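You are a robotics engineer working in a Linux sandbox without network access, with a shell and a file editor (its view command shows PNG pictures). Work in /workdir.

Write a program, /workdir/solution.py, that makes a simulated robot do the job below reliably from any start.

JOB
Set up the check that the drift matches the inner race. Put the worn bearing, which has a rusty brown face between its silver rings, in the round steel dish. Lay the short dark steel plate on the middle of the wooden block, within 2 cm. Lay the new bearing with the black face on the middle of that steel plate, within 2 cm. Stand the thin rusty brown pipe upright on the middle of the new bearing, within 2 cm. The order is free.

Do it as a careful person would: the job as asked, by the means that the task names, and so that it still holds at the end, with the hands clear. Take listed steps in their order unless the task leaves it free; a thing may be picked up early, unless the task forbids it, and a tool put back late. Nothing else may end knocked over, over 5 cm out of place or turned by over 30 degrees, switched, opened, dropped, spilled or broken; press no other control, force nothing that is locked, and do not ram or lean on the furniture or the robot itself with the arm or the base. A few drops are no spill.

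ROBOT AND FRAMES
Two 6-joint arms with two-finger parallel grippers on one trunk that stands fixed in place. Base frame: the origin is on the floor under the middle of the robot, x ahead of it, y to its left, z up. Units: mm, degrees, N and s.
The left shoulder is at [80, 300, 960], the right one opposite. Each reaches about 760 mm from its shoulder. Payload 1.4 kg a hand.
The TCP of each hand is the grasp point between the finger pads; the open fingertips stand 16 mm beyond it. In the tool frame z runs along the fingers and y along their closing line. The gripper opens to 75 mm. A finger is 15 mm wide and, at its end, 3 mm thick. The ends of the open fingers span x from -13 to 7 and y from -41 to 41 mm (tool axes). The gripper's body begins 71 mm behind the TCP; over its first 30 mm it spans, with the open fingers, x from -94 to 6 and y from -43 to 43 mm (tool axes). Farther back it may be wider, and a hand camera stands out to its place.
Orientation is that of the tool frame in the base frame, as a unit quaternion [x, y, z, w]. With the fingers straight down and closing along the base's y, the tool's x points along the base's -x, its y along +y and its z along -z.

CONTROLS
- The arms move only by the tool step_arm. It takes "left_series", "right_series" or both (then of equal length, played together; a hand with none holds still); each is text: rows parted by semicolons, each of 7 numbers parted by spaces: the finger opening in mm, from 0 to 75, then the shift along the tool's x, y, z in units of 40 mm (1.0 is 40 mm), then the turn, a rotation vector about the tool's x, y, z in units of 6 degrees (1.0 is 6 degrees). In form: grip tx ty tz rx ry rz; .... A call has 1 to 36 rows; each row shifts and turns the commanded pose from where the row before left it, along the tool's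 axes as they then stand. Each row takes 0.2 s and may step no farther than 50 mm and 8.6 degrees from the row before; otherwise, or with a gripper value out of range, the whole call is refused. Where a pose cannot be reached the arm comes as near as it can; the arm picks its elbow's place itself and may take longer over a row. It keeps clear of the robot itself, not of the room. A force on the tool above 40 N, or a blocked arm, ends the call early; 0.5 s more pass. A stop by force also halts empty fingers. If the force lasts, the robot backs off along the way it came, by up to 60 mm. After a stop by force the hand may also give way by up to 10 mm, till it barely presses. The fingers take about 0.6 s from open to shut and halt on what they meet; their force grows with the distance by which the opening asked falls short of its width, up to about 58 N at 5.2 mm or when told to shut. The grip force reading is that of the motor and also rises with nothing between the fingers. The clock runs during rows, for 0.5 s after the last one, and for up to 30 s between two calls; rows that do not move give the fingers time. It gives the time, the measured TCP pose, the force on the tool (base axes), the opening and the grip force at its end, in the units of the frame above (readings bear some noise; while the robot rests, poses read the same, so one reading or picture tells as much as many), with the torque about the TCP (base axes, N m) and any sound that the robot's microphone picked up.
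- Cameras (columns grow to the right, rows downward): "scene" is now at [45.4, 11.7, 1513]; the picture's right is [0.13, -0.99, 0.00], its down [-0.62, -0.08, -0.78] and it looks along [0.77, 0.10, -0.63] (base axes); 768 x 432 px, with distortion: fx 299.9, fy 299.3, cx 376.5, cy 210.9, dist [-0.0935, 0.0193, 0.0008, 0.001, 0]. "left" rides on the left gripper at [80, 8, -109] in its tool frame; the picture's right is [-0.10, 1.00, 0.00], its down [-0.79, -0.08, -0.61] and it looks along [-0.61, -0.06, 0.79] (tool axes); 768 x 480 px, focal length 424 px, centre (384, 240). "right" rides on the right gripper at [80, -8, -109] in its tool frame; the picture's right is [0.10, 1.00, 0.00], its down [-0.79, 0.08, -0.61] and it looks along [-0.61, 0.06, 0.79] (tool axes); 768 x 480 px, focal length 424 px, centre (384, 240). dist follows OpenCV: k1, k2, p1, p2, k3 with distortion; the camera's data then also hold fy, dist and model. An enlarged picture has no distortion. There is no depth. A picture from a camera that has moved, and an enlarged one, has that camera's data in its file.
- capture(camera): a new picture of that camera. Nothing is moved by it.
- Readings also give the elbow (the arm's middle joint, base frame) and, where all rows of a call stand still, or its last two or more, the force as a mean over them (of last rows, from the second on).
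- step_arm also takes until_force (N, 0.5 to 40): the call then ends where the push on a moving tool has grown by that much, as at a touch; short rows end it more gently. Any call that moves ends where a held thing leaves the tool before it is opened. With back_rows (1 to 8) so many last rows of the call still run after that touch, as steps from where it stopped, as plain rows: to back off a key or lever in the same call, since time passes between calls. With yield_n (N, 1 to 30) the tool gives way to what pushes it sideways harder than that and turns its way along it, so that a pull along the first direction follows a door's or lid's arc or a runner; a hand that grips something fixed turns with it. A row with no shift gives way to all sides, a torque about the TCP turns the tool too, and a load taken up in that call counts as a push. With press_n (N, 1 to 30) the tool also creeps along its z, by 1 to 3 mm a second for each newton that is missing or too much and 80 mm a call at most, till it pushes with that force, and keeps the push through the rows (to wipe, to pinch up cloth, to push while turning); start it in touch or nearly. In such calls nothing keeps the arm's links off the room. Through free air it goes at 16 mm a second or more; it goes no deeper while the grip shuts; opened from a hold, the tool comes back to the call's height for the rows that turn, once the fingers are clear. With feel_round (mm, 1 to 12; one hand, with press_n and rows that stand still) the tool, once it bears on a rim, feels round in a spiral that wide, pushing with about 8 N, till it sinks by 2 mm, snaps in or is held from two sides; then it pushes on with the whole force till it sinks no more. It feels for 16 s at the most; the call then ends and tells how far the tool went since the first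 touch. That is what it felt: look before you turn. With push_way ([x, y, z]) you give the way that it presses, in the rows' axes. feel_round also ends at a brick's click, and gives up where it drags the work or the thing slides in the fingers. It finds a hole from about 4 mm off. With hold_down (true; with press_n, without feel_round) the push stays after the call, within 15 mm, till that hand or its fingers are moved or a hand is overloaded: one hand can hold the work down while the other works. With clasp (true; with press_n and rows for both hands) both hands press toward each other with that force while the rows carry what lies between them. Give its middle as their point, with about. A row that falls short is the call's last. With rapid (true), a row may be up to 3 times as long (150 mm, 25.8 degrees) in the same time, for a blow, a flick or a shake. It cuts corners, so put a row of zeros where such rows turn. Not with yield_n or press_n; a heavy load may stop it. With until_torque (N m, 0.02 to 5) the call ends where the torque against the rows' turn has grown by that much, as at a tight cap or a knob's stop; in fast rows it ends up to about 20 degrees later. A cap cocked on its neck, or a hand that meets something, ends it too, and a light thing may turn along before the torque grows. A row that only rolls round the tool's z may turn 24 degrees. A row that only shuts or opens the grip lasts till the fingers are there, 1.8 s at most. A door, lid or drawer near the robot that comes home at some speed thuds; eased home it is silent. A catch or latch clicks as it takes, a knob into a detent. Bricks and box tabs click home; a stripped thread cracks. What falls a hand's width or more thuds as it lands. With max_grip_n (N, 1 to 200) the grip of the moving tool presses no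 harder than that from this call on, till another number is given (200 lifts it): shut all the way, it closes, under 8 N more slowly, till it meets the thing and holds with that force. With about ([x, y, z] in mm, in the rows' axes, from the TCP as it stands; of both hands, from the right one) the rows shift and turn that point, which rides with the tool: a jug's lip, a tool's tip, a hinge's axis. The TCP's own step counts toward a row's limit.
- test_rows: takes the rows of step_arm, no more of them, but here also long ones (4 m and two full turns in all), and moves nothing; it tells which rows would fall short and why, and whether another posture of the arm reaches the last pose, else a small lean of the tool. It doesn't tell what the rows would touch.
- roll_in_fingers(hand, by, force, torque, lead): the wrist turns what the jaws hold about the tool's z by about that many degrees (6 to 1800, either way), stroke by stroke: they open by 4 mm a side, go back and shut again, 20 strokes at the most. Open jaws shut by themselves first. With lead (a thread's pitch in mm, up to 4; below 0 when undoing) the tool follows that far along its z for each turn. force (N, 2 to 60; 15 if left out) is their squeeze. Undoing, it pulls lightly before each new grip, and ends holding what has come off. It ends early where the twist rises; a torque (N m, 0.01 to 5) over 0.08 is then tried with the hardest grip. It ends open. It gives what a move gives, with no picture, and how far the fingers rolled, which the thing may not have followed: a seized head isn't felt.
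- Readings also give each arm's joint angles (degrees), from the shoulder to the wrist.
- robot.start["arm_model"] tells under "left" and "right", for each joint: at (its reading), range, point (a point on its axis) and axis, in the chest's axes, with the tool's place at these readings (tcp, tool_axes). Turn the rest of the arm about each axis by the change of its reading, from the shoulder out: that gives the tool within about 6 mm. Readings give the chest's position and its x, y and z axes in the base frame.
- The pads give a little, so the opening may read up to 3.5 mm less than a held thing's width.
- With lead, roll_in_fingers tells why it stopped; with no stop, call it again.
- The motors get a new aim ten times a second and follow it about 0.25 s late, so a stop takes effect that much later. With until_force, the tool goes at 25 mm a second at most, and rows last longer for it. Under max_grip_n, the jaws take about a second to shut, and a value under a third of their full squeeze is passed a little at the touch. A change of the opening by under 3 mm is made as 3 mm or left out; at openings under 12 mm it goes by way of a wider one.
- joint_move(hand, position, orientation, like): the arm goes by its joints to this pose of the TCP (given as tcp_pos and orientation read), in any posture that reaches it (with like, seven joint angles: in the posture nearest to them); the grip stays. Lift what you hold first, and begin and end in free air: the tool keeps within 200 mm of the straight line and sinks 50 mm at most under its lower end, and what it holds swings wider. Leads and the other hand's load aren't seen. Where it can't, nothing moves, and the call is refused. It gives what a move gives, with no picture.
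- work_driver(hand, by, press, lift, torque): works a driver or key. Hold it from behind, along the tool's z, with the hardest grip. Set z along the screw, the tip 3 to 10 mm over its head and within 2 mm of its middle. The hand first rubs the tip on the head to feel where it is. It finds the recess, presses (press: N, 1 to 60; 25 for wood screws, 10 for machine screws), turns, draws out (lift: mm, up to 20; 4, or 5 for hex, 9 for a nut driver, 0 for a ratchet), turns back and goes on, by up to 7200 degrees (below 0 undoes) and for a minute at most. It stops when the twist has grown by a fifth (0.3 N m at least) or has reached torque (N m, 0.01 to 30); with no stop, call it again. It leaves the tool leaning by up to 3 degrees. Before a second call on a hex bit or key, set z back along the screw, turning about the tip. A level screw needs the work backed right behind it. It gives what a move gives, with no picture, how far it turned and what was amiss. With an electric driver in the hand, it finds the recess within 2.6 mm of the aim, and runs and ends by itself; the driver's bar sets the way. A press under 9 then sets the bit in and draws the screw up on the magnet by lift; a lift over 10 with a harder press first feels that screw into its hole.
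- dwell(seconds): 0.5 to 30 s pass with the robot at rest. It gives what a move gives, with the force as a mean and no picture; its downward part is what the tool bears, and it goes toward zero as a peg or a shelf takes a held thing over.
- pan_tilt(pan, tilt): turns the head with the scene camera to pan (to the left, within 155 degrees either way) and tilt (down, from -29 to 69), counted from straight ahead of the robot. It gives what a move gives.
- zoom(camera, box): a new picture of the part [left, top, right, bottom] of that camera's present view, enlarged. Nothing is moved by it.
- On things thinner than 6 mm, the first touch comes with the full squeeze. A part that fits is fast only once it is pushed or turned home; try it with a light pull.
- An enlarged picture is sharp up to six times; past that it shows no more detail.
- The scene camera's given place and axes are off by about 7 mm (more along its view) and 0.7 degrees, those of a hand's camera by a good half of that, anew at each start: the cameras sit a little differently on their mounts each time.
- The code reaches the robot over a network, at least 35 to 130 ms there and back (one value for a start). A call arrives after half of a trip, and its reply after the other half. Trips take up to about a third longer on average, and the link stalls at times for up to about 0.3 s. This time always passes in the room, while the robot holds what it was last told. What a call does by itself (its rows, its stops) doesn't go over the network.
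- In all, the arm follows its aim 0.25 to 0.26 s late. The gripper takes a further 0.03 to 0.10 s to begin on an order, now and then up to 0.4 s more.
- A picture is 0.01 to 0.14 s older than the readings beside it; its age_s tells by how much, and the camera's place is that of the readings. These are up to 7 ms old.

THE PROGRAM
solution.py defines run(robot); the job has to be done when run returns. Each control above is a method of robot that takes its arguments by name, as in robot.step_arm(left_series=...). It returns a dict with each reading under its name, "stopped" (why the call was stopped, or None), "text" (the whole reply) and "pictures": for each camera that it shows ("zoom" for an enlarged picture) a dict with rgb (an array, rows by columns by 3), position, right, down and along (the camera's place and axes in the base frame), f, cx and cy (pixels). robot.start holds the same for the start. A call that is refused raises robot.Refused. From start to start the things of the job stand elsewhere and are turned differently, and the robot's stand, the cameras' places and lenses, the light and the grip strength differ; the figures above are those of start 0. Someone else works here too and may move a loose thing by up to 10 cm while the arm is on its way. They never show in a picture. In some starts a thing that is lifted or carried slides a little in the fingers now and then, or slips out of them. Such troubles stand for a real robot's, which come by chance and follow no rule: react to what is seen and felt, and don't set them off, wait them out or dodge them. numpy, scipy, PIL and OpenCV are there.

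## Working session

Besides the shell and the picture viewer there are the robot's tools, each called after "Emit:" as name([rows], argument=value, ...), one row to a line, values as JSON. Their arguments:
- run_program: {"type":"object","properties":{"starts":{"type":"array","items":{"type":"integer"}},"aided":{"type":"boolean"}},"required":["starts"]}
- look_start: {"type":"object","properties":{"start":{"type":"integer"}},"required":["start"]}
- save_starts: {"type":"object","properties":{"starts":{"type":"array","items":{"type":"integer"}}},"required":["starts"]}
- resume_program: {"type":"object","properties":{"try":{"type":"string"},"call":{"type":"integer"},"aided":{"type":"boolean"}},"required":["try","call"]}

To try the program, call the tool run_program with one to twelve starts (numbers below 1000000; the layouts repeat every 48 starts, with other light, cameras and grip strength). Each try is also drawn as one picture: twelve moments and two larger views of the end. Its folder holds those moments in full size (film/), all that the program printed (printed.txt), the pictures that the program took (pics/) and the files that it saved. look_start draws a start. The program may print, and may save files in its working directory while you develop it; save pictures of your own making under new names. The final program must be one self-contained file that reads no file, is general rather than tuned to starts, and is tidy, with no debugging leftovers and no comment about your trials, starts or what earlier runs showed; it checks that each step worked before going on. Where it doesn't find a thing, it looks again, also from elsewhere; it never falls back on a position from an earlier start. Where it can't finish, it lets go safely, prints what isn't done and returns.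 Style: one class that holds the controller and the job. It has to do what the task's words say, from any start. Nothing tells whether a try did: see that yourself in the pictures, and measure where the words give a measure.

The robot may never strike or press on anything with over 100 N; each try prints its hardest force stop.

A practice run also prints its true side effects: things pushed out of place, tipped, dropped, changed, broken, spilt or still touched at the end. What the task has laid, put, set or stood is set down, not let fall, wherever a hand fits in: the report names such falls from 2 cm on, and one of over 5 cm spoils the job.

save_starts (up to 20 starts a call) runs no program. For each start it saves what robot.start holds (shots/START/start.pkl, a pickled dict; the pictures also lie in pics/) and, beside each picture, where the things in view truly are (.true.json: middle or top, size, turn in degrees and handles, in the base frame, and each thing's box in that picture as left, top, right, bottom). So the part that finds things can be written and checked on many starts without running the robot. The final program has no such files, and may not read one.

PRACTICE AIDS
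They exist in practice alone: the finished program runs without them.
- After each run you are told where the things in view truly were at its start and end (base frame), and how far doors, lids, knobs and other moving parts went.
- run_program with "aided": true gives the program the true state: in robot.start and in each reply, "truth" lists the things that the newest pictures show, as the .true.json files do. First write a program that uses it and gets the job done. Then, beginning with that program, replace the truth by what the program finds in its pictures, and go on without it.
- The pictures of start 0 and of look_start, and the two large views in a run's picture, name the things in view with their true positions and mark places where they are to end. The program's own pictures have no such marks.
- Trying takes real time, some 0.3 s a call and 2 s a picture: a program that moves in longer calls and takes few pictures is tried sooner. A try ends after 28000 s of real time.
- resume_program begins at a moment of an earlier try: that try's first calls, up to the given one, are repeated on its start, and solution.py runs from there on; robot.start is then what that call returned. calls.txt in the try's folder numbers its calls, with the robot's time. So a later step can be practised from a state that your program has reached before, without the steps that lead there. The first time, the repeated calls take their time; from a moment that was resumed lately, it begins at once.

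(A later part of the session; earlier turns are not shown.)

View /workdir/v/a.jpg

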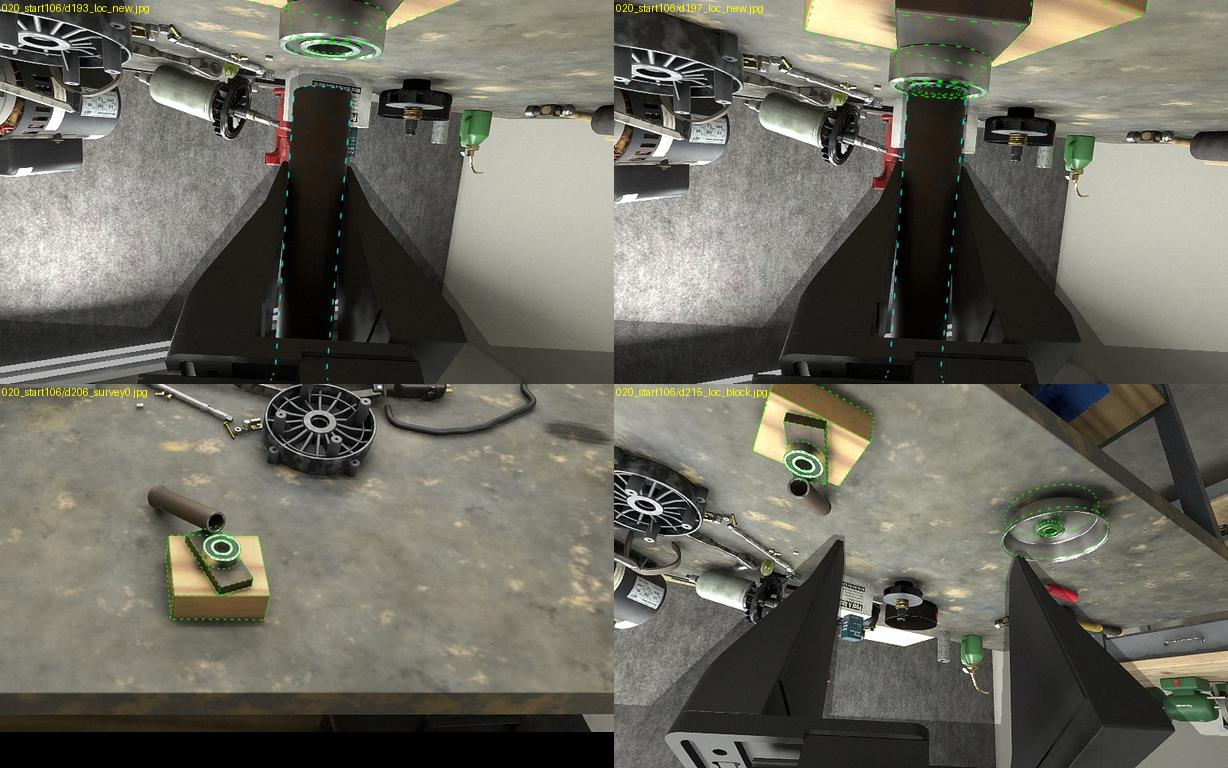

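```bash
cd /workdir && ls && cat mk.sh lg.sh && wc -l src/*.py && cat src/a_head.py
```

```text
an1.py
an2.py
an3.py
an4.py
data.py
dev.py
ed.py
f1.txt
f2.txt
feas.py
fing.py
fing2.py
fing3.py
kin.py
lab.py
lg.sh
loc.pkl
loc.py
loc2.py
mk.sh
mont.py
pics
runs
shots
solution.py
src
src_v1
src_v2
start0
sv.py
sz.py
t1.py
t2.py
tab.py
v
cd /workdir && cat src/[a-f]_*.py src/z_dev.py > solution.py && python3 -m pyflakes solution.py 2>/dev/null; python3 -c "import solution"
#!/bin/sh
# lg.sh run from to
awk -v a=${2:-0} -v b=${3:-9999} '$1+0>=a && $1+0<=b' runs/$1/log.txt | sed -E 's/^ *([0-9]+) +[0-9.]+ +/\1 /; s/ +/ /g; s/\[ /[/g; s/\.\]/]/g; s/\. / /g' | cut -c1-170
  312 src/a_head.py
  133 src/b_vision.py
   92 src/c_hand.py
   54 src/collect.py
  194 src/d_scene.py
  227 src/e_plan.py
  252 src/f_job.py
   38 src/x_touch.py
   65 src/z_dev.py
 1367 total
"""Drift check: worn bearing into the dish; plate, new bearing and pipe stacked on the block.

Poses are 4x4 matrices in the base frame (mm, degrees). The scene camera maps the bench by
fitting each thing's outline to its pictures; a hand camera then tells where its hand truly is
in that map before anything is touched. After each move the bench is mapped anew.
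"""
from collections import Counter
from functools import cache
from itertools import product
from types import SimpleNamespace

import cv2
import numpy as np
from scipy.spatial.transform import Rotation

HANDS = ("left", "right")
BENCH, BENCH_THICK = 860.0, 40.0  # the bench top's height and thickness
NEAR_SIDE, FAR_SIDE, TILE = 330, 1020, 280  # the scene camera's tiles: x range and half width
HEAD_TILT = 48

NAMES = ("block", "dish", "plate", "new", "worn", "pipe")  # what can bear a thing comes before it
BOXES, BEARINGS = ("block", "plate"), ("new", "worn")
ROUND = ("dish", "pipe", *BEARINGS)
GOAL = {"plate": "block", "new": "plate", "worn": "dish", "pipe": "new"}
# Half sizes along each thing's own axes. The pipe's z points to its flared, struck head.
HALF = {"block": (50, 45, 19), "plate": (42.5, 19, 6), "new": (20, 20, 6), "worn": (20, 20, 6),
        "dish": (74, 74, 21), "pipe": (12, 12, 67.5)}
# The least and the most of each face's redness and brightness beside the bench (logarithms).
COLOURS = {"block": ((-1, 1), (0.2, 2)), "plate": ((0.03, 0.2), (-0.8, 0.2)),
           "pipe": ((0.06, 0.4), (-1.6, 0)), "new": ((-1, -0.04), (-2, 2)),
           "worn": ((0.08, 1), (-2, 2))}
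FOUND, CLEAR = 0.33, 0.35  # the least share of its outline at which a thing counts as seen

DISH_FLOOR = 14  # how high above the bench the dish bears a thing
# How far a thing may have slid (mm) and turned (degrees) in the fingers, in the tool's axes.
SLIDE = {"plate": (4, 1, 4, 1, 4, 1), "pipe": (6, 1, 4, 1, 3, 1), "new": (3, 1, 3, 0, 0, 0),
         "worn": (3, 1, 3, 0, 0, 0)}
# How far off the middle (mm) and how tilted (degrees) a thing may be set down, for more reach.
LEEWAY = {"plate": (8, 6), "new": (8, 10), "worn": (25, 10), "pipe": (4, 2)}
REGRASP = 10  # the cost of laying a thing down to take it anew
MOST_MOVES = 9  # how often one thing is moved before it is given up

PARK = np.array([-35.0, -5, 105, 45, 90, 0])  # joints; swung out of the scene camera's view
WAIT = np.array([-11.0, 38, 58, 45, 90, 0])  # the same with a load: low, and over the bench
SHOULDER = np.array([0.0, 1, 0, 0, 0, 0])  # a turn of the shoulder alone lowers the hand
STRAIGHT_ELBOW = 20.0  # near this reading the arm is stretched
PINCH = np.array([0.0, 0, 11])  # where the fingertips hold a thing (tool axes)
TIPS = np.array([(7, -2, 17.5), (7, 2, 17.5), (-9, -2, 17), (-9, 2, 17)])  # the shut tips' corners
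PLAY = 6  # how far each open finger stands from the thing that it is to take
# A finger's outer and inner outline, as its hand's camera sees them (tool axes, from its pad).
FINGER_EDGES = (((6, 0, 16), (6, 1.5, 16), (6, 3.2, 8), (6, 5.6, -8), (6, 8, -16), (6, 12.2, -26),
                 (6, 18.1, -40), (6, 22.9, -52)),
                ((0, 0, 17), (-8, 0, 15.2), (-16, 0, 8), (-30, 0, -19)))


class DriftCheck:
    """The controller of both arms, and the job."""

    def __init__(self, robot):
        self.robot = robot
        self.now = robot.start
        self.arms = [self.read_arm(hand) for hand in HANDS]
        self.things = {}
        self.edge = None
        self.bench_colour = None
        self.scene = None
        self.random = np.random.default_rng(0)
        self.moves, self.mishaps, self.busy_with = Counter(), Counter(), None

    def note(self, *what):
        pass

    # ---------------------------------------------------------------- geometry

    @staticmethod
    def pose(axes=np.eye(3), place=(0, 0, 0)):
        """Poses from axes (..., 3, 3) and places (..., 3)."""
        axes, place = np.asarray(axes, float), np.asarray(place, float)
        out = np.zeros(np.broadcast_shapes(axes.shape[:-2], place.shape[:-1]) + (4, 4))
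        out[..., :3, :3], out[..., :3, 3], out[..., 3, 3] = axes, place, 1
        return out

    @staticmethod
    def turn(order, *angles):
        """Rotation matrices for turns about the moving axes named in order."""
        angles = np.stack(np.broadcast_arrays(*angles), -1)
        turns = Rotation.from_euler(order, angles.reshape(-1, len(order)), degrees=True)
        return turns.as_matrix().reshape(*angles.shape[:-1], 3, 3)

    @classmethod
    def tool_axes(cls, heading, lean, roll=0):
        """Fingers down, leant toward heading with the camera behind, then rolled."""
        return cls.turn("ZYZ", heading, 180 - np.asarray(lean), roll)

    @classmethod
    def nudged(cls, pose, steps, pivot):
        """A pose after small steps (..., 6): a shift, and a rotation vector about pivot."""
        spin = Rotation.from_rotvec(steps[..., 3:], degrees=True).as_matrix()
        return cls.pose(spin, pivot - spin @ pivot + steps[..., :3]) @ pose

    @staticmethod
    def apply(pose, points):
        """Points (n, 3) carried by poses (..., 4, 4)."""
        return points @ np.swapaxes(pose[..., :3, :3], -1, -2) + pose[..., None, :3, 3]

    @staticmethod
    def grid(*values):
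        """Every combination of the values, as one flat array for each."""
        return [a.ravel() for a in np.meshgrid(*[np.asarray(v, float) for v in values])]

    @staticmethod
    def heading(vector):
        return np.degrees(np.arctan2(vector[..., 1], vector[..., 0]))

    def place(self, name):
        return self.things[name][:3, 3]

    def distance(self, name, points):
        """How far points lie outside a mapped thing (below 0 inside); of the dish, its wall."""
        local = (points - self.place(name)) @ self.things[name][:3, :3]
        radius = np.hypot(local[..., 0], local[..., 1])
        if name in BOXES:
            over = np.abs(local) - HALF[name]
        elif name == "dish":
            from_wall = np.abs(radius - 67 - local[..., 2] / 3) - 3
            over = np.stack([from_wall, np.abs(local[..., 2]) - HALF[name][2]], -1)
        else:
            over = np.stack([radius, np.abs(local[..., 2])], -1) - HALF[name][1:]
        return np.linalg.norm(np.maximum(over, 0), axis=-1) + np.minimum(over.max(-1), 0)

    @staticmethod
    def hull(name):
        """Points on the outside of a thing, in its own axes."""
        a, b, c = HALF[name]
        if name in BOXES:
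            return np.array(list(product(np.linspace(-a, a, 5), (-b, 0, b), (-c, c))))
        return np.array([(a * np.cos(t), b * np.sin(t), z) for t in np.arange(8) * np.pi / 4
                         for z in np.linspace(-c, c, 2 + int(c // 12))])

    @staticmethod
    def hand_points(opening):
        """Points on the outside of the fingers, and of the rest of the hand (tool axes)."""
        fingers = [(x, side * (opening / 2 + y), z)
                   for z, thick, width in ((16, 3, 15), (6, 4, 23), (-6, 6, 30), (-17, 9, 40),
                                           (-28, 13.5, 50), (-40, 19, 62), (-55, 25, 80),
                                           (-72, 32, 100))
                   for x in np.linspace(6, 6 - width, 2 + width // 20)
                   for y in (0, thick) for side in (-1, 1)]
        body = product((6, -27, -60, -94), (-50, -17, 17, 50), (-71, -100))
        wrist = product((-10, -44, -78), (-30, 30), (-130, -165, -200))
        rod = product((0, 20, 40, 60), (-10, 10), (-113, -125))
        camera = [(x, y, z) for x, z in ((104, -120), (89, -101), (70, -116), (85, -135))
                  for y in (-20, 0, 20)]
        return np.array(fingers), np.array([*body, *wrist, *rod, *camera], float)

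    # ---------------------------------------------------------------- kinematics

    def read_arm(self, hand):
        model = self.now["arm_model"][hand]
        real = np.linalg.norm(model["axis"], axis=1) > 0.5
        chest = self.pose(np.transpose(self.now["chest axes"]), self.now["chest position"])
        axes = np.array(model["axis"])[real] @ chest[:3, :3].T
        tool = Rotation.from_matrix(np.transpose(model["tool_axes"])).as_matrix()
        read = self.pose(Rotation.from_quat(self.now[hand + "_orientation"]).as_matrix(),
                         self.now[hand + "_tcp_pos"])
        return SimpleNamespace(
            hand=hand, real=real, at=np.array(model["at"])[real],
            range=np.array(model["range"])[real], axes=axes / np.linalg.norm(axes, axis=1)[:, None],
            points=self.apply(chest, np.array(model["point"])[real]),
            tool=chest @ self.pose(tool, model["tcp"]),
            mount=np.linalg.inv(read) @ self.view_of(self.now["pictures"][hand]).pose,
            mount_errors=[], errors=[], twist=np.eye(3), shift=np.zeros(3),
            opening=75.0, held=None, hold=None, onto=None, tries=0)

    def joints(self, arm):
        return np.array(self.now[arm.hand + "_joint angles"])[arm.real]

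    def forward(self, arm, joints, with_axes=False):
        """The tool's pose, as the motors would read it, at joints (..., 6)."""
        chain, points, axes = self.pose(), [], []
        for i, (axis, point) in enumerate(zip(arm.axes, arm.points)):
            angle = np.radians(joints[..., i] - arm.at[i])[..., None, None]
            cross = np.cross(np.eye(3), axis)
            spin = np.eye(3) + np.sin(angle) * cross + (1 - np.cos(angle)) * (cross @ cross)
            chain = chain @ self.pose(spin, point - spin @ point)
            points.append(chain[..., :3, :3] @ point + chain[..., :3, 3])
            axes.append(chain[..., :3, :3] @ axis)
        tool = chain @ arm.tool
        return (tool, np.stack(points, -2), np.stack(axes, -2)) if with_axes else tool

    def true_pose(self, arm, joints=None):
        """The tool's pose in the map, with the error that a camera last measured."""
        tool = self.forward(arm, self.joints(arm) if joints is None else joints)
        return self.pose(tool[..., :3, :3] @ arm.twist, tool[..., :3, 3] + arm.shift)

    def seen_at(self, arm, tool):
        """Take note that the tool truly stands at this pose of the map."""
        read = self.forward(arm, self.joints(arm))
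        arm.twist, arm.shift = read[:3, :3].T @ tool[:3, :3], tool[:3, 3] - read[:3, 3]
        arm.errors.insert(0, (self.joints(arm), arm.twist, arm.shift))

    def step_toward(self, arm, joints, poses, damping):
        """Steps of joints (n, 6) toward poses of the map, and the miss (mm; 3.5 to a degree)."""
        tool, points, lines = self.forward(arm, joints, with_axes=True)
        swing = Rotation.from_matrix(poses[:, :3, :3] @ (tool[:, :3, :3] @ arm.twist).swapaxes(1, 2))
        miss = np.hstack([poses[:, :3, 3] - arm.shift - tool[:, :3, 3], 200 * swing.as_rotvec()])
        slope = np.concatenate([np.cross(lines, tool[:, None, :3, 3] - points), 200 * lines], 2)
        normal = slope @ slope.swapaxes(1, 2) + damping ** 2 * np.eye(6)
        return np.degrees(np.linalg.solve(normal, slope @ miss[..., None])[..., 0]), miss

    def inverse(self, arm, poses):
        """Joints for poses (n, 4, 4) of the map, and the degrees to spare (below 0: no reach)."""
        wrists = self.apply(poses, np.array([[-44, 0, -170]]))[:, 0] - arm.shift - arm.points[0]
        joints = np.tile([0.0, 35, 75, 30, 90, 0], (len(poses), 1))
        joints[:, 0] = self.heading(wrists) * arm.axes[0, 2]
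        spare = np.full(len(poses), -1.0)
        open_ = np.flatnonzero(np.linalg.norm(wrists, axis=1) < 640)
        for _ in range(20):
            if not len(open_):
                break
            step, miss = self.step_toward(arm, joints[open_], poses[open_], 10)
            joints[open_] += step / np.maximum(1, np.abs(step).max(1, keepdims=True) / 25)
            there = np.linalg.norm(miss, axis=1) < 0.5
            spare[open_[there]], open_ = np.inf, open_[~there]
        limits = np.minimum(joints - arm.range[:, 0], arm.range[:, 1] - joints).min(1)
        return joints, np.min([spare, limits, joints[:, 2] - STRAIGHT_ELBOW], 0)

    # ---------------------------------------------------------------- moving

    def play(self, arm, rows, **options):
        """Run rows of shifts and turns; raise where the call is stopped."""
        for first in range(0, len(rows), 36):
            text = ";".join(" ".join(f"{v:.4f}" for v in (arm.opening, *row))
                            for row in rows[first:first + 36])
            self.now = self.robot.step_arm(**{arm.hand + "_series": text}, **options)
            if self.now["stopped"]:
                raise RuntimeError(f"the {arm.hand} arm was stopped: {self.now['stopped']}")

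    def follow(self, arm, path, pace, **options):
        """Go along a path of joints, easing in and out, at about pace (mm a row)."""
        tools = self.forward(arm, path)
        steps = np.linalg.inv(tools[:-1]) @ tools[1:]
        effort = np.maximum(np.linalg.norm(steps[:, :3, 3], axis=1) / pace,
                            np.degrees(Rotation.from_matrix(steps[:, :3, :3]).magnitude()) / 5)
        effort = np.r_[0, np.cumsum(effort + 1e-9)]
        time = np.linspace(0, 1, 2 + int(1.3 * effort[-1]))
        share = 0.6 * time + 0.2 * (1 - np.cos(np.pi * time))
        path = np.transpose([np.interp(share * effort[-1], effort, joint) for joint in path.T])
        tools = self.forward(arm, path)
        steps = np.linalg.inv(tools[:-1]) @ tools[1:]
        turns = Rotation.from_matrix(steps[:, :3, :3]).as_rotvec(degrees=True)
        self.play(arm, np.hstack([steps[:, :3, 3] / 40, turns / 6]), **options)

    def move(self, arm, goal, pace=10, **options):
        self.follow(arm, np.linspace(self.joints(arm), goal, 12), pace, **options)

    def raised(self, arm, joints, height):
        """Joints with the hand that much higher, by the shoulder alone."""
        reach = np.linalg.norm((self.forward(arm, joints)[:3, 3] - arm.points[1])[:2])
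        return joints - np.degrees(height / reach) * SHOULDER

    def lift(self, arm, height, pace=8):
        """Ask the shoulder for that much more height; return how much the hand has gained."""
        before = self.true_pose(arm)[2, 3]
        self.move(arm, self.raised(arm, self.joints(arm), height), pace)
        return self.true_pose(arm)[2, 3] - before

    def rise(self, arm, height):
        """Gain about that much height, against the load and the shoulder's friction."""
        for _ in range(3):
            if height > 5:
                height -= self.lift(arm, height + 12)

    def settle(self, arm, pose, within, tries=5):
        """Correct the soft arm until the tool stands at a pose of the map, within (x, y, z)."""
        for _ in range(tries):
            step, miss = self.step_toward(arm, self.joints(arm)[None], pose[None], 60)
            if (np.abs(miss[0]) < (*within, 3.5, 3.5, 3.5)).all():
                break
            self.move(arm, self.joints(arm) + step[0], 6)

    def travel(self, arm, goal, pace=25):
        """Go to joints through free air, arching as high as the things on the way need.

        After a long way, the arm's error is taken to be the one seen in the nearest posture."""
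        time = np.linspace(0, 1, 41)[:, None]
        start = self.joints(arm)
        share = np.clip((time - 0.1) / 0.8, 0, 1)
        arch = np.minimum(1, np.minimum(time, 1 - time) / 0.1)
        line = start + (goal - start) * share
        arched = [line - lift * arch * SHOULDER for lift in (0, 1.5, 3, 5, 8, 12, 17, 24)]
        from_ends = np.linalg.norm(self.forward(arm, line)[:, None, :3, 3]
                                   - self.forward(arm, line[[0, -1]])[:, :3, 3], axis=2).min(1)
        for path in arched:
            room = self.room(arm, self.true_pose(arm, path), arm.opening, bench=True)
            wanted = np.minimum(25, min(room[0], room[-1]) - 1 + 0.3 * from_ends)
            if (room >= wanted).all():
                break
        self.follow(arm, path, pace)
        if arm.errors and np.abs(goal - start).max() > 35:
            _, arm.twist, arm.shift = min(arm.errors, key=lambda seen: np.abs(seen[0] - goal).sum())

    def grip(self, arm, opening):
        """Set the fingers and return the gap that they come to."""
        arm.opening = float(opening)
        self.play(arm, np.zeros((2, 6)))
        return self.gap(arm)

    def park(self, arm):
        goal = WAIT if arm.held else PARK
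        if np.abs(self.joints(arm) - goal).max() > 8:
            self.travel(arm, goal)
```

```bash
cd /workdir && cat src/f_job.py src/z_dev.py
```

```text
    # ---------------------------------------------------------------- handling

    def gap(self, arm):
        return self.now[arm.hand + "_finger_gap"]

    def check_grip(self, arm):
        if self.gap(arm) < 8:
            raise RuntimeError(f"the {arm.held} has left the {arm.hand} hand")

    def sight(self, arm, target=None, doubt=0):
        """Look from the hand: check its hold, and find the hand's place beside the target."""
        view = self.hand_view(arm)
        if arm.held:
            self.see_hold(arm, view)
        if target and not self.locate(arm, view, target, doubt):
            raise RuntimeError(f"the {target} isn't seen where it was")

    def hover(self, arm, joints, height):
        above = self.raised(arm, joints, height)
        self.settle(arm, self.true_pose(arm, above), (1.5, 1.5, 4), 4)

    def approach(self, arm, name, choose):
        """Bring the hand just over a thing, looking from afar and from near by.

        Each look changes the map, so choose gives the tool's pose and the joints anew."""
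        self.travel(arm, self.view_joints(arm, choose()[1], 45, 65))
        self.sight(arm, name, min(1.4, 0.8 + 0.2 * self.mishaps[name]))
        self.travel(arm, self.raised(arm, choose()[1], 40), 12)
        self.hover(arm, choose()[1], 32)
        self.sight(arm, name, 0.3)
        choice = choose()
        self.hover(arm, choice[1], 24)
        return choice

    def touch_down(self, arm, level):
        """Lower the tool to a level, or until the hand is held up."""
        lag = 0
        while lag < 17 and (gap := self.true_pose(arm)[2, 3] - level) > 1.5:
            asked = min(gap + 3, 23 - lag)
            gone = -self.lift(arm, -asked, 4)
            lag += asked - gone
            self.note("touch", arm, asked, gone, level)

    def pick(self, arm, name, onward):
        """Take a thing up; onward is what each of its holds will cost later on."""
        holds = self.holds(name)[0]
        arm.opening = self.opening_for(name)
        tool, _, hold = self.approach(arm, name, lambda: self.choose(
            arm, name, self.alike(name, self.things[name]), holds, self.under(name), onward))
        self.lift(arm, 0.8 * (tool - self.true_pose(arm))[2, 3], 5)
        self.settle(arm, tool, (2, 2, 2))
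        if self.place(name)[2] < BENCH + 15:
            self.touch_down(arm, tool[2, 3] - (6 if name == "pipe" else 3))
        self.note("closing", arm, tool)
        there = self.true_pose(arm)
        if there[2, 3] > tool[2, 3] + 7:
            raise RuntimeError(f"the fingers were held up above the {name}")
        if not -5 < self.grip(arm, 0) - 2 * HALF[name][1] < 3:
            self.grip(arm, self.opening_for(name))
            raise RuntimeError(f"the fingers didn't close on the {name}")
        there[2, 3] = tool[2, 3]
        arm.held, arm.hold = name, hold.copy()
        arm.hold[::2, 3] = (np.linalg.inv(there) @ self.things.pop(name))[::2, 3]
        self.rise(arm, 25)
        self.sight(arm)

    def drag(self, arm, name, tool, shift):
        """Draw a thing over the bench with the shut fingertips on its top."""
        contact = tool[:3, 3] - self.place(name)

        def choose():
            tool[:3, 3] = self.place(name) + contact
            joints, spare = self.inverse(arm, tool[None])
            if spare[0] < 0:
                raise RuntimeError(f"the {name} is out of the {arm.hand} hand's reach")
            return tool, joints[0]

        arm.opening = 30.0
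        self.approach(arm, name, choose)
        self.grip(arm, 0)
        self.lift(arm, 0.7 * (tool - self.true_pose(arm))[2, 3], 5)
        self.settle(arm, self.pose(place=(0, 0, 4)) @ tool, (2, 2, 3))
        self.note("closing", arm, tool)
        axes, length = self.true_pose(arm)[:3, :3], np.linalg.norm(shift)
        rows = np.zeros((10 + int(length / 5), 6))  # it presses first; the arm trails by 20 mm
        rows[5:, :3] = shift * (1 + 20 / length) @ axes / 40 / (len(rows) - 5)
        self.play(arm, rows, press_n=6, push_way=(-axes[2]).tolist())
        self.note("closing", arm, tool)
        self.rise(arm, 35)

    def let_go(self, arm):
        """Open the fingers and take the hand away."""
        self.check_grip(arm)
        name, arm.held = arm.held, None
        self.things[name] = self.at_rest(name, self.true_pose(arm) @ arm.hold)
        self.grip(arm, self.opening_for(name))
        self.note("released", arm, name)
        if name == "pipe" and self.things[name][2, 2] > 0.5:
            self.grip(arm, 75)
            back = self.true_pose(arm) @ self.pose(place=np.outer(np.linspace(0, -70, 8), (0, 0, 1)))
            self.follow(arm, self.inverse(arm, back)[0], 7)
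        self.rise(arm, 35)

    def put(self, arm):
        """Set the held thing down in its place for the job."""
        name, onto = arm.held, GOAL[arm.held]
        anchor = "dish" if onto == "dish" else "block"

        def choose():
            return self.choose(arm, name, self.goals(arm, name), arm.hold[None],
                               self.may_touch(name, onto))

        if name == "pipe":
            slope = np.degrees(np.arcsin(-arm.hold[2, 2]))
            self.travel(arm, self.view_joints(arm, choose()[1], 90, 25, 43 - slope))
        else:
            self.travel(arm, self.view_joints(arm, choose()[1], 55, 50))
        self.sight(arm, anchor, min(1.4, 0.9 + 0.2 * self.mishaps[name]))
        self.travel(arm, self.raised(arm, choose()[1], 35), 15)
        for allowed in (5, 6, 7, 9):
            self.hover(arm, choose()[1], 20)
            if onto != "dish":
                self.sight(arm, onto if name == "pipe" else anchor, 0.3)
            tool, joints, _ = choose()
            self.hover(arm, joints, 13)
            self.note("hover", arm, tool)
            self.touch_down(arm, tool[2, 3] - (4 if onto == "dish" else 0))
            if name != "pipe" or self.stands_true(arm, allowed):
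                return self.let_go(arm)
            self.rise(arm, 22)
        raise RuntimeError("the pipe wouldn't stand true")

    def stands_true(self, arm, allowed):
        """Whether the held pipe is seen to stand upright on the middle of the new bearing."""
        self.sight(arm, "new", 0.25)
        pipe = self.true_pose(arm) @ arm.hold
        foot = pipe[:3, 3] - HALF["pipe"][2] * pipe[:3, 2] - self.place("new") - (0, 0, HALF["new"][2])
        self.note("stands", arm, foot, pipe)
        return np.linalg.norm(foot) < allowed and np.linalg.norm(pipe[:2, 2]) < allowed / 90

    def put_aside(self, arm, spot=None):
        """Lay the held thing on this spot of the bench, or on the best of the free ones."""
        spots = self.free_spots(arm.held) if spot is None else [spot]
        choices = [np.concatenate(part) for part in zip(*(self.alike(arm.held, s) for s in spots))]
        tool, joints, _ = self.choose(arm, arm.held, choices, arm.hold[None], (arm.held,))
        self.travel(arm, self.raised(arm, joints, 35), 15)
        self.hover(arm, joints, 16)
        self.note("hover", arm, tool)
        self.touch_down(arm, tool[2, 3] - 10)
        self.let_go(arm)

    # ---------------------------------------------------------------- the job

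    def is_placed(self, name):
        """Whether a thing is seen in its place. One that is hard to take again has more leeway."""
        if name not in self.things or GOAL[name] not in self.things:
            return False
        off_middle = np.linalg.norm((self.place(name) - self.place(GOAL[name]))[:2])
        if name == "worn":
            return off_middle < 60
        allowed = 18 if name == "pipe" or self.load(name) else 14
        return (off_middle < allowed and GOAL[name] in self.under(name)
                and self.things[name][2, 2] > 0.5)

    def undone(self):
        """The things that aren't in their places, or lie on one that isn't."""
        undone = []
        for name in GOAL:
            if GOAL[name] in undone or not self.is_placed(name):
                undone.append(name)
        return undone

    def is_ready(self, name):
        """Whether a thing's place is ready for it."""
        onto = GOAL[name]
        return onto in self.things and onto not in self.undone() and not self.load(onto) - {name}

    def recover(self):
        """After a mishap: open a hand that has lost its hold, and raise the hands."""
        for arm in self.arms:
            if arm.held and self.gap(arm) < 8:
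                name, arm.held = arm.held, None
                self.grip(arm, self.opening_for(name))
            if np.abs(self.joints(arm) - PARK).max() > 8:
                self.rise(arm, 35)

    def next_move(self):
        """Map the bench and make the next move; return whether there was one to make."""
        self.survey()
        for arm in self.arms:
            if arm.held:
                self.note("still holding", arm.held)
                self.busy_with, arm.tries = arm.held, arm.tries + 1
                if arm.tries < 3 and arm.onto and self.is_ready(arm.held):
                    self.put(arm)
                else:
                    self.put_aside(arm)
                return True
        for arm in self.arms:
            if not arm.mount_errors and "block" in self.things:
                self.look_at(arm, self.place("block"), 90, 130)
                self.park(arm)
        free = [name for name in self.undone() if name in self.things and not self.load(name)
                and self.moves[name] < MOST_MOVES]
        astray = [name for name in free if self.foot(name)[2] > BENCH + 5]
        ready = [name for name in free if name not in astray and self.is_ready(name)]
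        # What lies astray on another thing goes first; the pipe goes last, as it is easily upset.
        for names in ([] if self.missing() else astray, set(ready) - {"pipe"}, set(ready) & {"pipe"}):
            if self.move_one(sorted(names)):
                return True
        return False

    def move_one(self, names):
        """Move the one of these things that is easiest to move; return whether one could be."""
        moves = [self.plan(name, self.is_ready(name)) for name in names]
        if not any(np.isfinite(move.cost) for move in moves):
            moves = [self.plan_drag(move.name) for move in moves
                     if move.stuck and self.place(move.name)[2] < BENCH + 15]
        move = min(moves, key=lambda move: move.cost + 10 * self.mishaps[move.name], default=None)
        if move is None or not np.isfinite(move.cost):
            return False
        self.note("move", move)
        arm, self.busy_with = move.arm, move.name
        self.moves[move.name] += 1
        if hasattr(move, "shift"):
            self.drag(arm, move.name, move.tool, move.shift)
            return True
        arm.onto, arm.tries = GOAL[move.name] if move.spot is None else None, 0
        self.pick(arm, move.name, move.onward)
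        if arm.onto:
            self.put(arm)
        else:
            self.put_aside(arm, move.spot)
        return True

    def run(self):
        """Do the job, one checked move after another."""
        shaken = True
        for _ in range(MOST_MOVES * len(GOAL) + 8):
            try:
                if shaken:
                    self.recover()
                shaken = False
                if not self.next_move():
                    break
            except (RuntimeError, self.robot.Refused) as trouble:
                print(f"Looking again: {trouble}.")
                self.mishaps[self.busy_with] += 1
                shaken = True
        for name in self.undone():
            print(f"Not done: the {name} isn't seen in its place on the {GOAL[name]}.")


import pickle, time, traceback
np.set_printoptions(precision=1, suppress=True, linewidth=200)
TN={'worn bearing':'worn','new bearing':'new','short press plate':'plate','hardwood block':'block','steel drift pipe':'pipe','steel parts dish':'dish'}
def draw(J,im,view,name,P,col=(0,255,0)):
    eye=-P[:3,3]@P[:3,:3]
    if name in ROUND:
        sp=J.turn('Z',J.heading(eye)); P=P@J.pose(sp); eye=eye@sp
    pl,w,*ns=J.outline(name); f=np.maximum(*[eye@n.T-(pl*n).sum(1) for n in ns])>0
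    for a,b in zip(J.pixels(view,J.apply(P,pl-.15*w))[f],J.pixels(view,J.apply(P,pl+.15*w))[f]):
        if np.abs(a).max()<3000 and np.abs(b).max()<3000: cv2.line(im,tuple(np.int32(a*16)),tuple(np.int32(b*16)),col,1,cv2.LINE_AA,4)
class Spy:
    def __init__(s,robot): s.r=robot; s.start=robot.start; s.Refused=robot.Refused; s.n=0; s.truth={}
    def __getattr__(s,k):
        def f(**kw):
            s.n+=1; r=getattr(s.r,k)(**kw)
            for a in r.get('truth') or []:
                if a['name'] in TN and 'centre' in a: s.truth[TN[a['name']]]=(s.n,np.array(a['centre']),a['yaw'],a['tilt'])
            return r
        return f
class Dev(DriftCheck):
    def __init__(s,robot):
        s.f=open('log.txt','w'); s.k=0; s.recs=[]; super().__init__(Spy(robot))
    def log(s,*a): print('%3d %5.1f'%(s.robot.n,s.now['clock']),*a,file=s.f,flush=True)
    def tr(s,n):
        t=s.robot.truth.get(n)
        return '' if t is None or s.robot.n-t[0]>1 else 'TRUE %s y%.0f t%.1f'%t[1:]
    def save(s,view,tag,extra=(),skip=None):
        im=(view.rgb*(.7+.3*view.seen[...,None])).astype(np.uint8)
        for n,P in s.things.items():
            if n!=skip: draw(s,im,view,n,np.linalg.inv(view.pose)@P)
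        for n,P in extra: draw(s,im,view,n,P,(0,255,255))
        s.k+=1; cv2.imwrite('d%03d_%s.jpg'%(s.robot.n,tag),im[:,:,::-1])
    def note(s,what,*a):
        rv=lambda R: Rotation.from_matrix(R).as_rotvec(degrees=True)
        if what=='found': s.fm=getattr(s,'fm',{}); s.fm[a[0]]=a[1]
        elif what=='survey':
            s.log('survey edge',s.edge,' '.join('%s %.2f %s'%(n,s.fm.get(n,0),s.place(n).round().astype(int) if n in s.things else 'MISSING') for n in NAMES))
            for i,v in enumerate(a[0]): s.save(v,'survey%d'%i)
        elif what=='located':
            arm,view,t,c=a; s.log('  located',t,'%.2f'%c,'tw',rv(arm.twist),'sh',arm.shift,'q',s.joints(arm).round().astype(int))
            s.save(view,'loc_'+t,[(arm.held,np.linalg.inv(view.mount)@arm.hold)] if arm.held else (),arm.held)
        elif what=='hold':
            arm,view,st,c=a; H=s.nudged(arm.hold,st,arm.hold[:3,3]); s.log('  hold',arm.held,'%.2f'%c,'step',st,'at',H[:3,3],'gap',s.now[arm.hand+'_finger_gap'],s.tr(arm.held))
            s.save(view,'hold_'+arm.held,[(arm.held,np.linalg.inv(view.mount)@H)],arm.held)
        elif what in('closing','hover'):
            arm,tool=a; P=s.true_pose(arm); s.log(' ',what,'err',(P-tool)[:3,3],rv(P[:3,:3]@tool[:3,:3].T),'F',s.now[arm.hand+'_contact_force'],'q',s.joints(arm).round().astype(int))
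        elif what=='touch':
            arm=a[0]; P=s.true_pose(arm)@(arm.hold if arm.held else np.eye(4)); s.log('  touch asked %.0f gone %.1f above %.1f'%(a[1],a[2],s.true_pose(arm)[2,3]-a[3]),'thing',P[:3,3],'z',P[:2,2]*57.3,'Fz',s.now[arm.hand+'_contact_force'][2])
        elif what=='released':
            arm=a[0]; P=s.true_pose(arm)@arm.hold; s.log(' ',what,'thing',P[:3,3],'z',P[:3,2]*57.3,'F',s.now[arm.hand+'_contact_force'])
        elif what=='stands':
            arm,foot,P=a; s.log('  stands foot',foot,'tilt',P[:2,2]*57.3,'q',s.joints(arm).round().astype(int),s.tr('pipe'),s.tr('new'))
        elif what=='move':
            m=a[0]; s.log('MOVE',m.name,m.arm.hand,'%.0f'%m.cost,('DRAG',m.shift) if hasattr(m,'shift') else 'goal' if m.spot is None else ('via',m.spot[:2,3],s.heading(m.spot[:3,2 if m.name=='pipe' else 0]).round()))
        else: s.log(what,*a)
def run(robot):
    J=Dev(robot); t=time.time()
    import builtins
    global print
    print=lambda *a,**k: builtins.print(*a,**k) if k else (builtins.print(*a),J.log('PRINT',*a))
    try: J.run()
    except Exception: J.log(traceback.format_exc()); builtins.print(traceback.format_exc()[-600:])
    J.log('end real %.0f'%(time.time()-t))
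```

```bash
cd /workdir && cat src/b_vision.py src/c_hand.py
```

```text
    # ---------------------------------------------------------------- pictures

    @staticmethod
    def edge_map(tone):
        """Per pixel, how clear an edge is there, times the cosine and sine of twice its angle."""
        across, down = (cv2.Sobel(tone, -1, *order, scale=1 / 8).reshape(*tone.shape[:2], -1)
                        for order in ((1, 0), (0, 1)))
        edges = np.dstack([(across ** 2 - down ** 2).mean(2), (2 * across * down).mean(2)])
        strength = np.sqrt((across ** 2 + down ** 2).mean(2))[..., None]
        return edges / ((strength + 1e-6) * (strength + 0.035))

    def view_of(self, picture):
        """A picture with its camera and its edges; the edges of rust aren't fooled by shadows."""
        axes = np.stack([picture["right"], picture["down"], picture["along"]], 1)
        rgb = np.asarray(picture["rgb"], np.float32)
        edges = self.edge_map(np.log(cv2.GaussianBlur(rgb, (0, 0), 0.7) + 25))
        redness = np.log(cv2.GaussianBlur(rgb, (0, 0), 1) + 8) @ np.float32([2, -1, -1])
        return SimpleNamespace(
            pose=self.pose(Rotation.from_matrix(axes).as_matrix(), picture["position"]), rgb=rgb,
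            f=picture["f"], centre=np.array([picture["cx"], picture["cy"]]), edges=edges,
            rust=0.5 * edges + 0.7 * self.edge_map(redness), blurred={},
            seen=np.ones(rgb.shape[:2], np.float32))

    @staticmethod
    def pixels(view, points):
        """Where points, in the camera's axes, lie in its picture."""
        return view.f * points[..., :2] / np.maximum(points[..., 2:], 1) + view.centre

    @staticmethod
    def sample(image, pixels):
        """The image's values at pixels (m, n, 2); zero outside it."""
        return cv2.remap(image, pixels.astype(np.float32), None, cv2.INTER_LINEAR)

    @staticmethod
    @cache
    def outline(name):
        """Points on a thing's edges: place, direction, and the normals of the two faces there."""
        rows = []
        x, y, z = np.eye(3)

        def line(start, end, first, second):
            start, way = np.array(start, float), np.subtract(end, start)
            count = 2 + int(np.linalg.norm(way) / 9)
            rows.extend((start + way * (i + 0.5) / count, way / count, first, second)
                        for i in range(count))

        def circle(radius, height, face, wall):
            count = 16 + int(radius / 3)
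            for t in np.arange(count) * 2 * np.pi / count:
                out = x * np.cos(t) + y * np.sin(t)
                rows.append((radius * out + height * z, np.cross(z, out) * 2 * np.pi * radius / count,
                             face * z, wall * out))

        if name == "finger":
            for edge in FINGER_EDGES:
                for start, end in zip(edge, edge[1:]):
                    line(start, end, x, -z)
        elif name == "bench":
            for depth in (0, BENCH_THICK):
                line((0, -240, -depth), (0, 240, -depth), -x, z)
        elif name in BOXES:
            for turn, one, two in product(range(3), (-1, 1), (-1, 1)):
                way, first, second = np.roll(np.eye(3), turn, 0) * [[1], [one], [two]]
                line((first + second - way) * HALF[name], (first + second + way) * HALF[name],
                     first, second)
        elif name == "dish":
            circle(74, 21, 1, 0)
            circle(68, -19, 0, -1)
            circle(66, -21, 0, 1)
        elif name == "pipe":
            for side, radius in ((-1, 12), (1, 14)):
                line((0, 12 * side, -67.5), (0, 12 * side, 60), x, x)
                line((0, 12.3 * side, 61), (0, 14 * side, 66.5), x, x)
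                circle(radius, 67.5 * side, side, 1)
                circle(8.5, 67.5 * side, side, 0)
        else:
            for radius in (8.6, 11.7, 17.2, 19.8):
                circle(radius, 6, 1, 0)
            circle(20, -6, 0, 1)
        return np.array(rows).transpose(1, 0, 2)

    def mask(self, view, points, border=5):
        """Leave out the part of a picture that a body covers, given by points in the camera's axes."""
        corners = cv2.convexHull(self.pixels(view, points).clip(-5000, 5000).astype(np.int32))
        cv2.fillConvexPoly(view.seen, corners, 0)
        cv2.polylines(view.seen, [corners], True, 0, border)
        view.blurred.clear()

    def edges_in(self, view, name, poses):
        """For poses of a thing in the camera's axes: its edges' ends in pixels, and which show."""
        eye = -np.einsum("mi,mij->mj", poses[:, :3, 3], poses[:, :3, :3])
        if name in ROUND:
            spin = self.turn("Z", self.heading(eye))
            poses, eye = poses @ self.pose(spin), np.einsum("mi,mij->mj", eye, spin)
        places, ways, *normals = self.outline(name)
        facing = np.maximum(*[eye @ normal.T - (places * normal).sum(1) for normal in normals]) > 0
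        poses = poses.astype(np.float32)
        starts, ends = (self.pixels(view, self.apply(poses, (places + side * ways).astype("f")))
                        for side in (-0.5, 0.5))
        return starts, ends, facing

    def match(self, view, name, poses, blur=0):
        """For poses of a thing in the camera's axes: pixels of outline on edges, and in view."""
        kind = (name == "pipe", blur)
        if kind not in view.blurred:
            edges = (view.rust if name == "pipe" else view.edges) * view.seen[..., None]
            edges = cv2.GaussianBlur(edges, (0, 0), blur) * (1 + 0.6 * blur) if blur else edges
            view.blurred[kind] = np.dstack([edges, view.seen]).astype(np.float32)
        starts, ends, facing = self.edges_in(view, name, poses)
        found = self.sample(view.blurred[kind], (starts + ends) / 2)
        right, down = np.moveaxis(ends - starts, -1, 0)
        length = np.hypot(right, down) + 1e-6
        along = (found[..., 0] * (down ** 2 - right ** 2) - 2 * found[..., 1] * right * down) / length
        return (along * facing).sum(1), (length * found[..., 2] * facing).sum(1)

    def clearness(self, view, name, poses, blur=0):
        """The share, about 0 to 0.8, of a thing's outline that shows at poses in the map."""
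        on_edges, in_view = self.match(view, name, np.linalg.inv(view.pose) @ poses, blur)
        return on_edges / (in_view + 60)

    def search(self, score, spread, blurs, count=200):
        """The step, of about the given spread, that scores best as the picture is sharpened."""
        spread = np.asarray(spread, float)
        middle, scatter = np.zeros(len(spread)), np.eye(len(spread))
        for blur in np.repeat(blurs, 3):
            tries = self.random.multivariate_normal(middle, scatter, count)
            tries[0] = middle
            merit = score(tries * spread, blur) - 0.004 * (tries ** 2 * (spread > 0)).sum(1)
            best = tries[np.argsort(-merit)[:count // 10]]
            scatter = 0.2 * scatter + 0.8 * (best - middle).T @ (best - middle) / len(best)
            middle = best[:len(best) // 2].mean(0)
        return middle * spread

    # ---------------------------------------------------------------- the hand cameras

    def hand_view(self, arm):
        """A picture from the hand, placed by its own fingers, which are then masked out."""
        view = self.view_of(self.robot.capture(camera=arm.hand)["pictures"][arm.hand])
        gap = self.gap(arm)
        if not arm.held and len(arm.mount_errors) < 5:
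            fingers = [self.pose(np.diag([1, side, 1]), (0, side * gap / 2, 0)) for side in (-1, 1)]

            def score(steps, blur):
                tool = np.linalg.inv(self.pose(place=steps) @ arm.mount)
                on_edges, in_view = np.sum([self.match(view, "finger", tool @ finger, blur)
                                            for finger in fingers], 0)
                return on_edges / in_view

            arm.mount_errors.append(self.search(score, (4, 4, 4), (8, 4, 2, 1, 0)))
        view.mount = self.pose(place=np.median(arm.mount_errors, 0)) @ arm.mount
        view.pose = self.true_pose(arm) @ view.mount
        fingers = self.hand_points(gap)[0]
        body = np.array(list(product((8, -94), (-75, 75), (-64, -72))))
        for part in (fingers[fingers[:, 1] > 0], fingers[fingers[:, 1] < 0], body):
            self.mask(view, self.apply(np.linalg.inv(view.mount), part))
        return view

    def look_at(self, arm, point, back, height):
        """A picture from a hand held that far before a point and that high, placed in the map."""
        toward = point - arm.points[0]
        reach = np.linalg.norm(toward[:2])
        place = arm.points[0] + toward * min(reach - back, 500) / reach
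        place[2] = BENCH + height
        joints, _ = self.inverse(arm, self.pose(self.tool_axes([self.heading(toward)], 28), place))
        self.travel(arm, joints[0])
        view = self.hand_view(arm)
        if self.things:
            nearest = min(self.things, key=lambda name: np.linalg.norm(self.place(name) - point))
            self.locate(arm, view, nearest, 1.3)
        view.middle, view.sharper = point[1], False
        view.bench = self.bench_in(view)
        return view

    def locate(self, arm, view, target, doubt):
        """Correct the hand's place in the map from its picture; return whether the target showed.

        All things near by are fitted together; the map may be stretched a little about the target."""
        pivot = self.place(target)
        names = [name for name in self.things if np.linalg.norm(self.place(name) - pivot) < 230]

        def score(steps, blur):
            into_camera, total = np.linalg.inv(self.nudged(view.pose, steps[:, :6], pivot)), 0
            for name in names:
                stretch = self.pose(place=steps[:, 6:] * (self.place(name) - pivot))
                on_edges, in_view = self.match(view, name, into_camera @ stretch @ self.things[name],
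                                               blur)
                total = total + (1 if name == target else 0.4) * on_edges / (in_view + 150)
            return total

        spread = (*(doubt * np.array([12, 12, 8, 2.5, 2.5, 2.5])), 0.015, 0.012, 0)
        blurs = (8, 5, 3, 2, 1, 0, 0) if doubt > 0.5 else (4, 2, 1, 0, 0)
        steps = np.array([self.search(score, spread, blurs, 250) for _ in range(3)])
        unfitted = view.pose
        view.pose = self.nudged(view.pose, steps[np.argmax(score(steps, 0)), :6], pivot)
        seen = self.refine(view, target, self.things[target], 2)
        clear = self.clearness(view, target, seen[None])[0]
        shown = clear > CLEAR - (0 if doubt > 0.5 else 0.07)
        if shown:
            self.seen_at(arm, view.pose @ np.linalg.inv(view.mount))
            self.things[target] = seen
        self.note("located", arm, view, target, clear)
        if not shown:
            view.pose = unfitted
        return shown

    def see_hold(self, arm, view):
        """Check that the hand still holds its thing, measure how, and mask it in the picture."""
        self.check_grip(arm)
        into_camera, middle = np.linalg.inv(view.mount), arm.hold[:3, 3]

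        def score(steps, blur):
            on_edges, in_view = self.match(view, arm.held,
                                           into_camera @ self.nudged(arm.hold, steps, middle), blur)
            return on_edges / (in_view + 100)

        steps = np.array([self.search(score, SLIDE[arm.held], (6, 3, 1.5, 0, 0))
                          for _ in range(3)])
        clear = score(steps, 0)
        step = steps[np.argmax(clear)]
        self.note("hold", arm, view, step, clear.max())
        if clear.max() > 0.25:  # a small step may be the picture's noise, and counts in part
            trust = np.clip(np.linalg.norm(step / np.maximum(SLIDE[arm.held], 2)) / 2, 0.5, 1)
            arm.hold = self.nudged(arm.hold, trust * step, middle)
        self.mask(view, self.apply(into_camera @ arm.hold, self.hull(arm.held) * 1.05))
```

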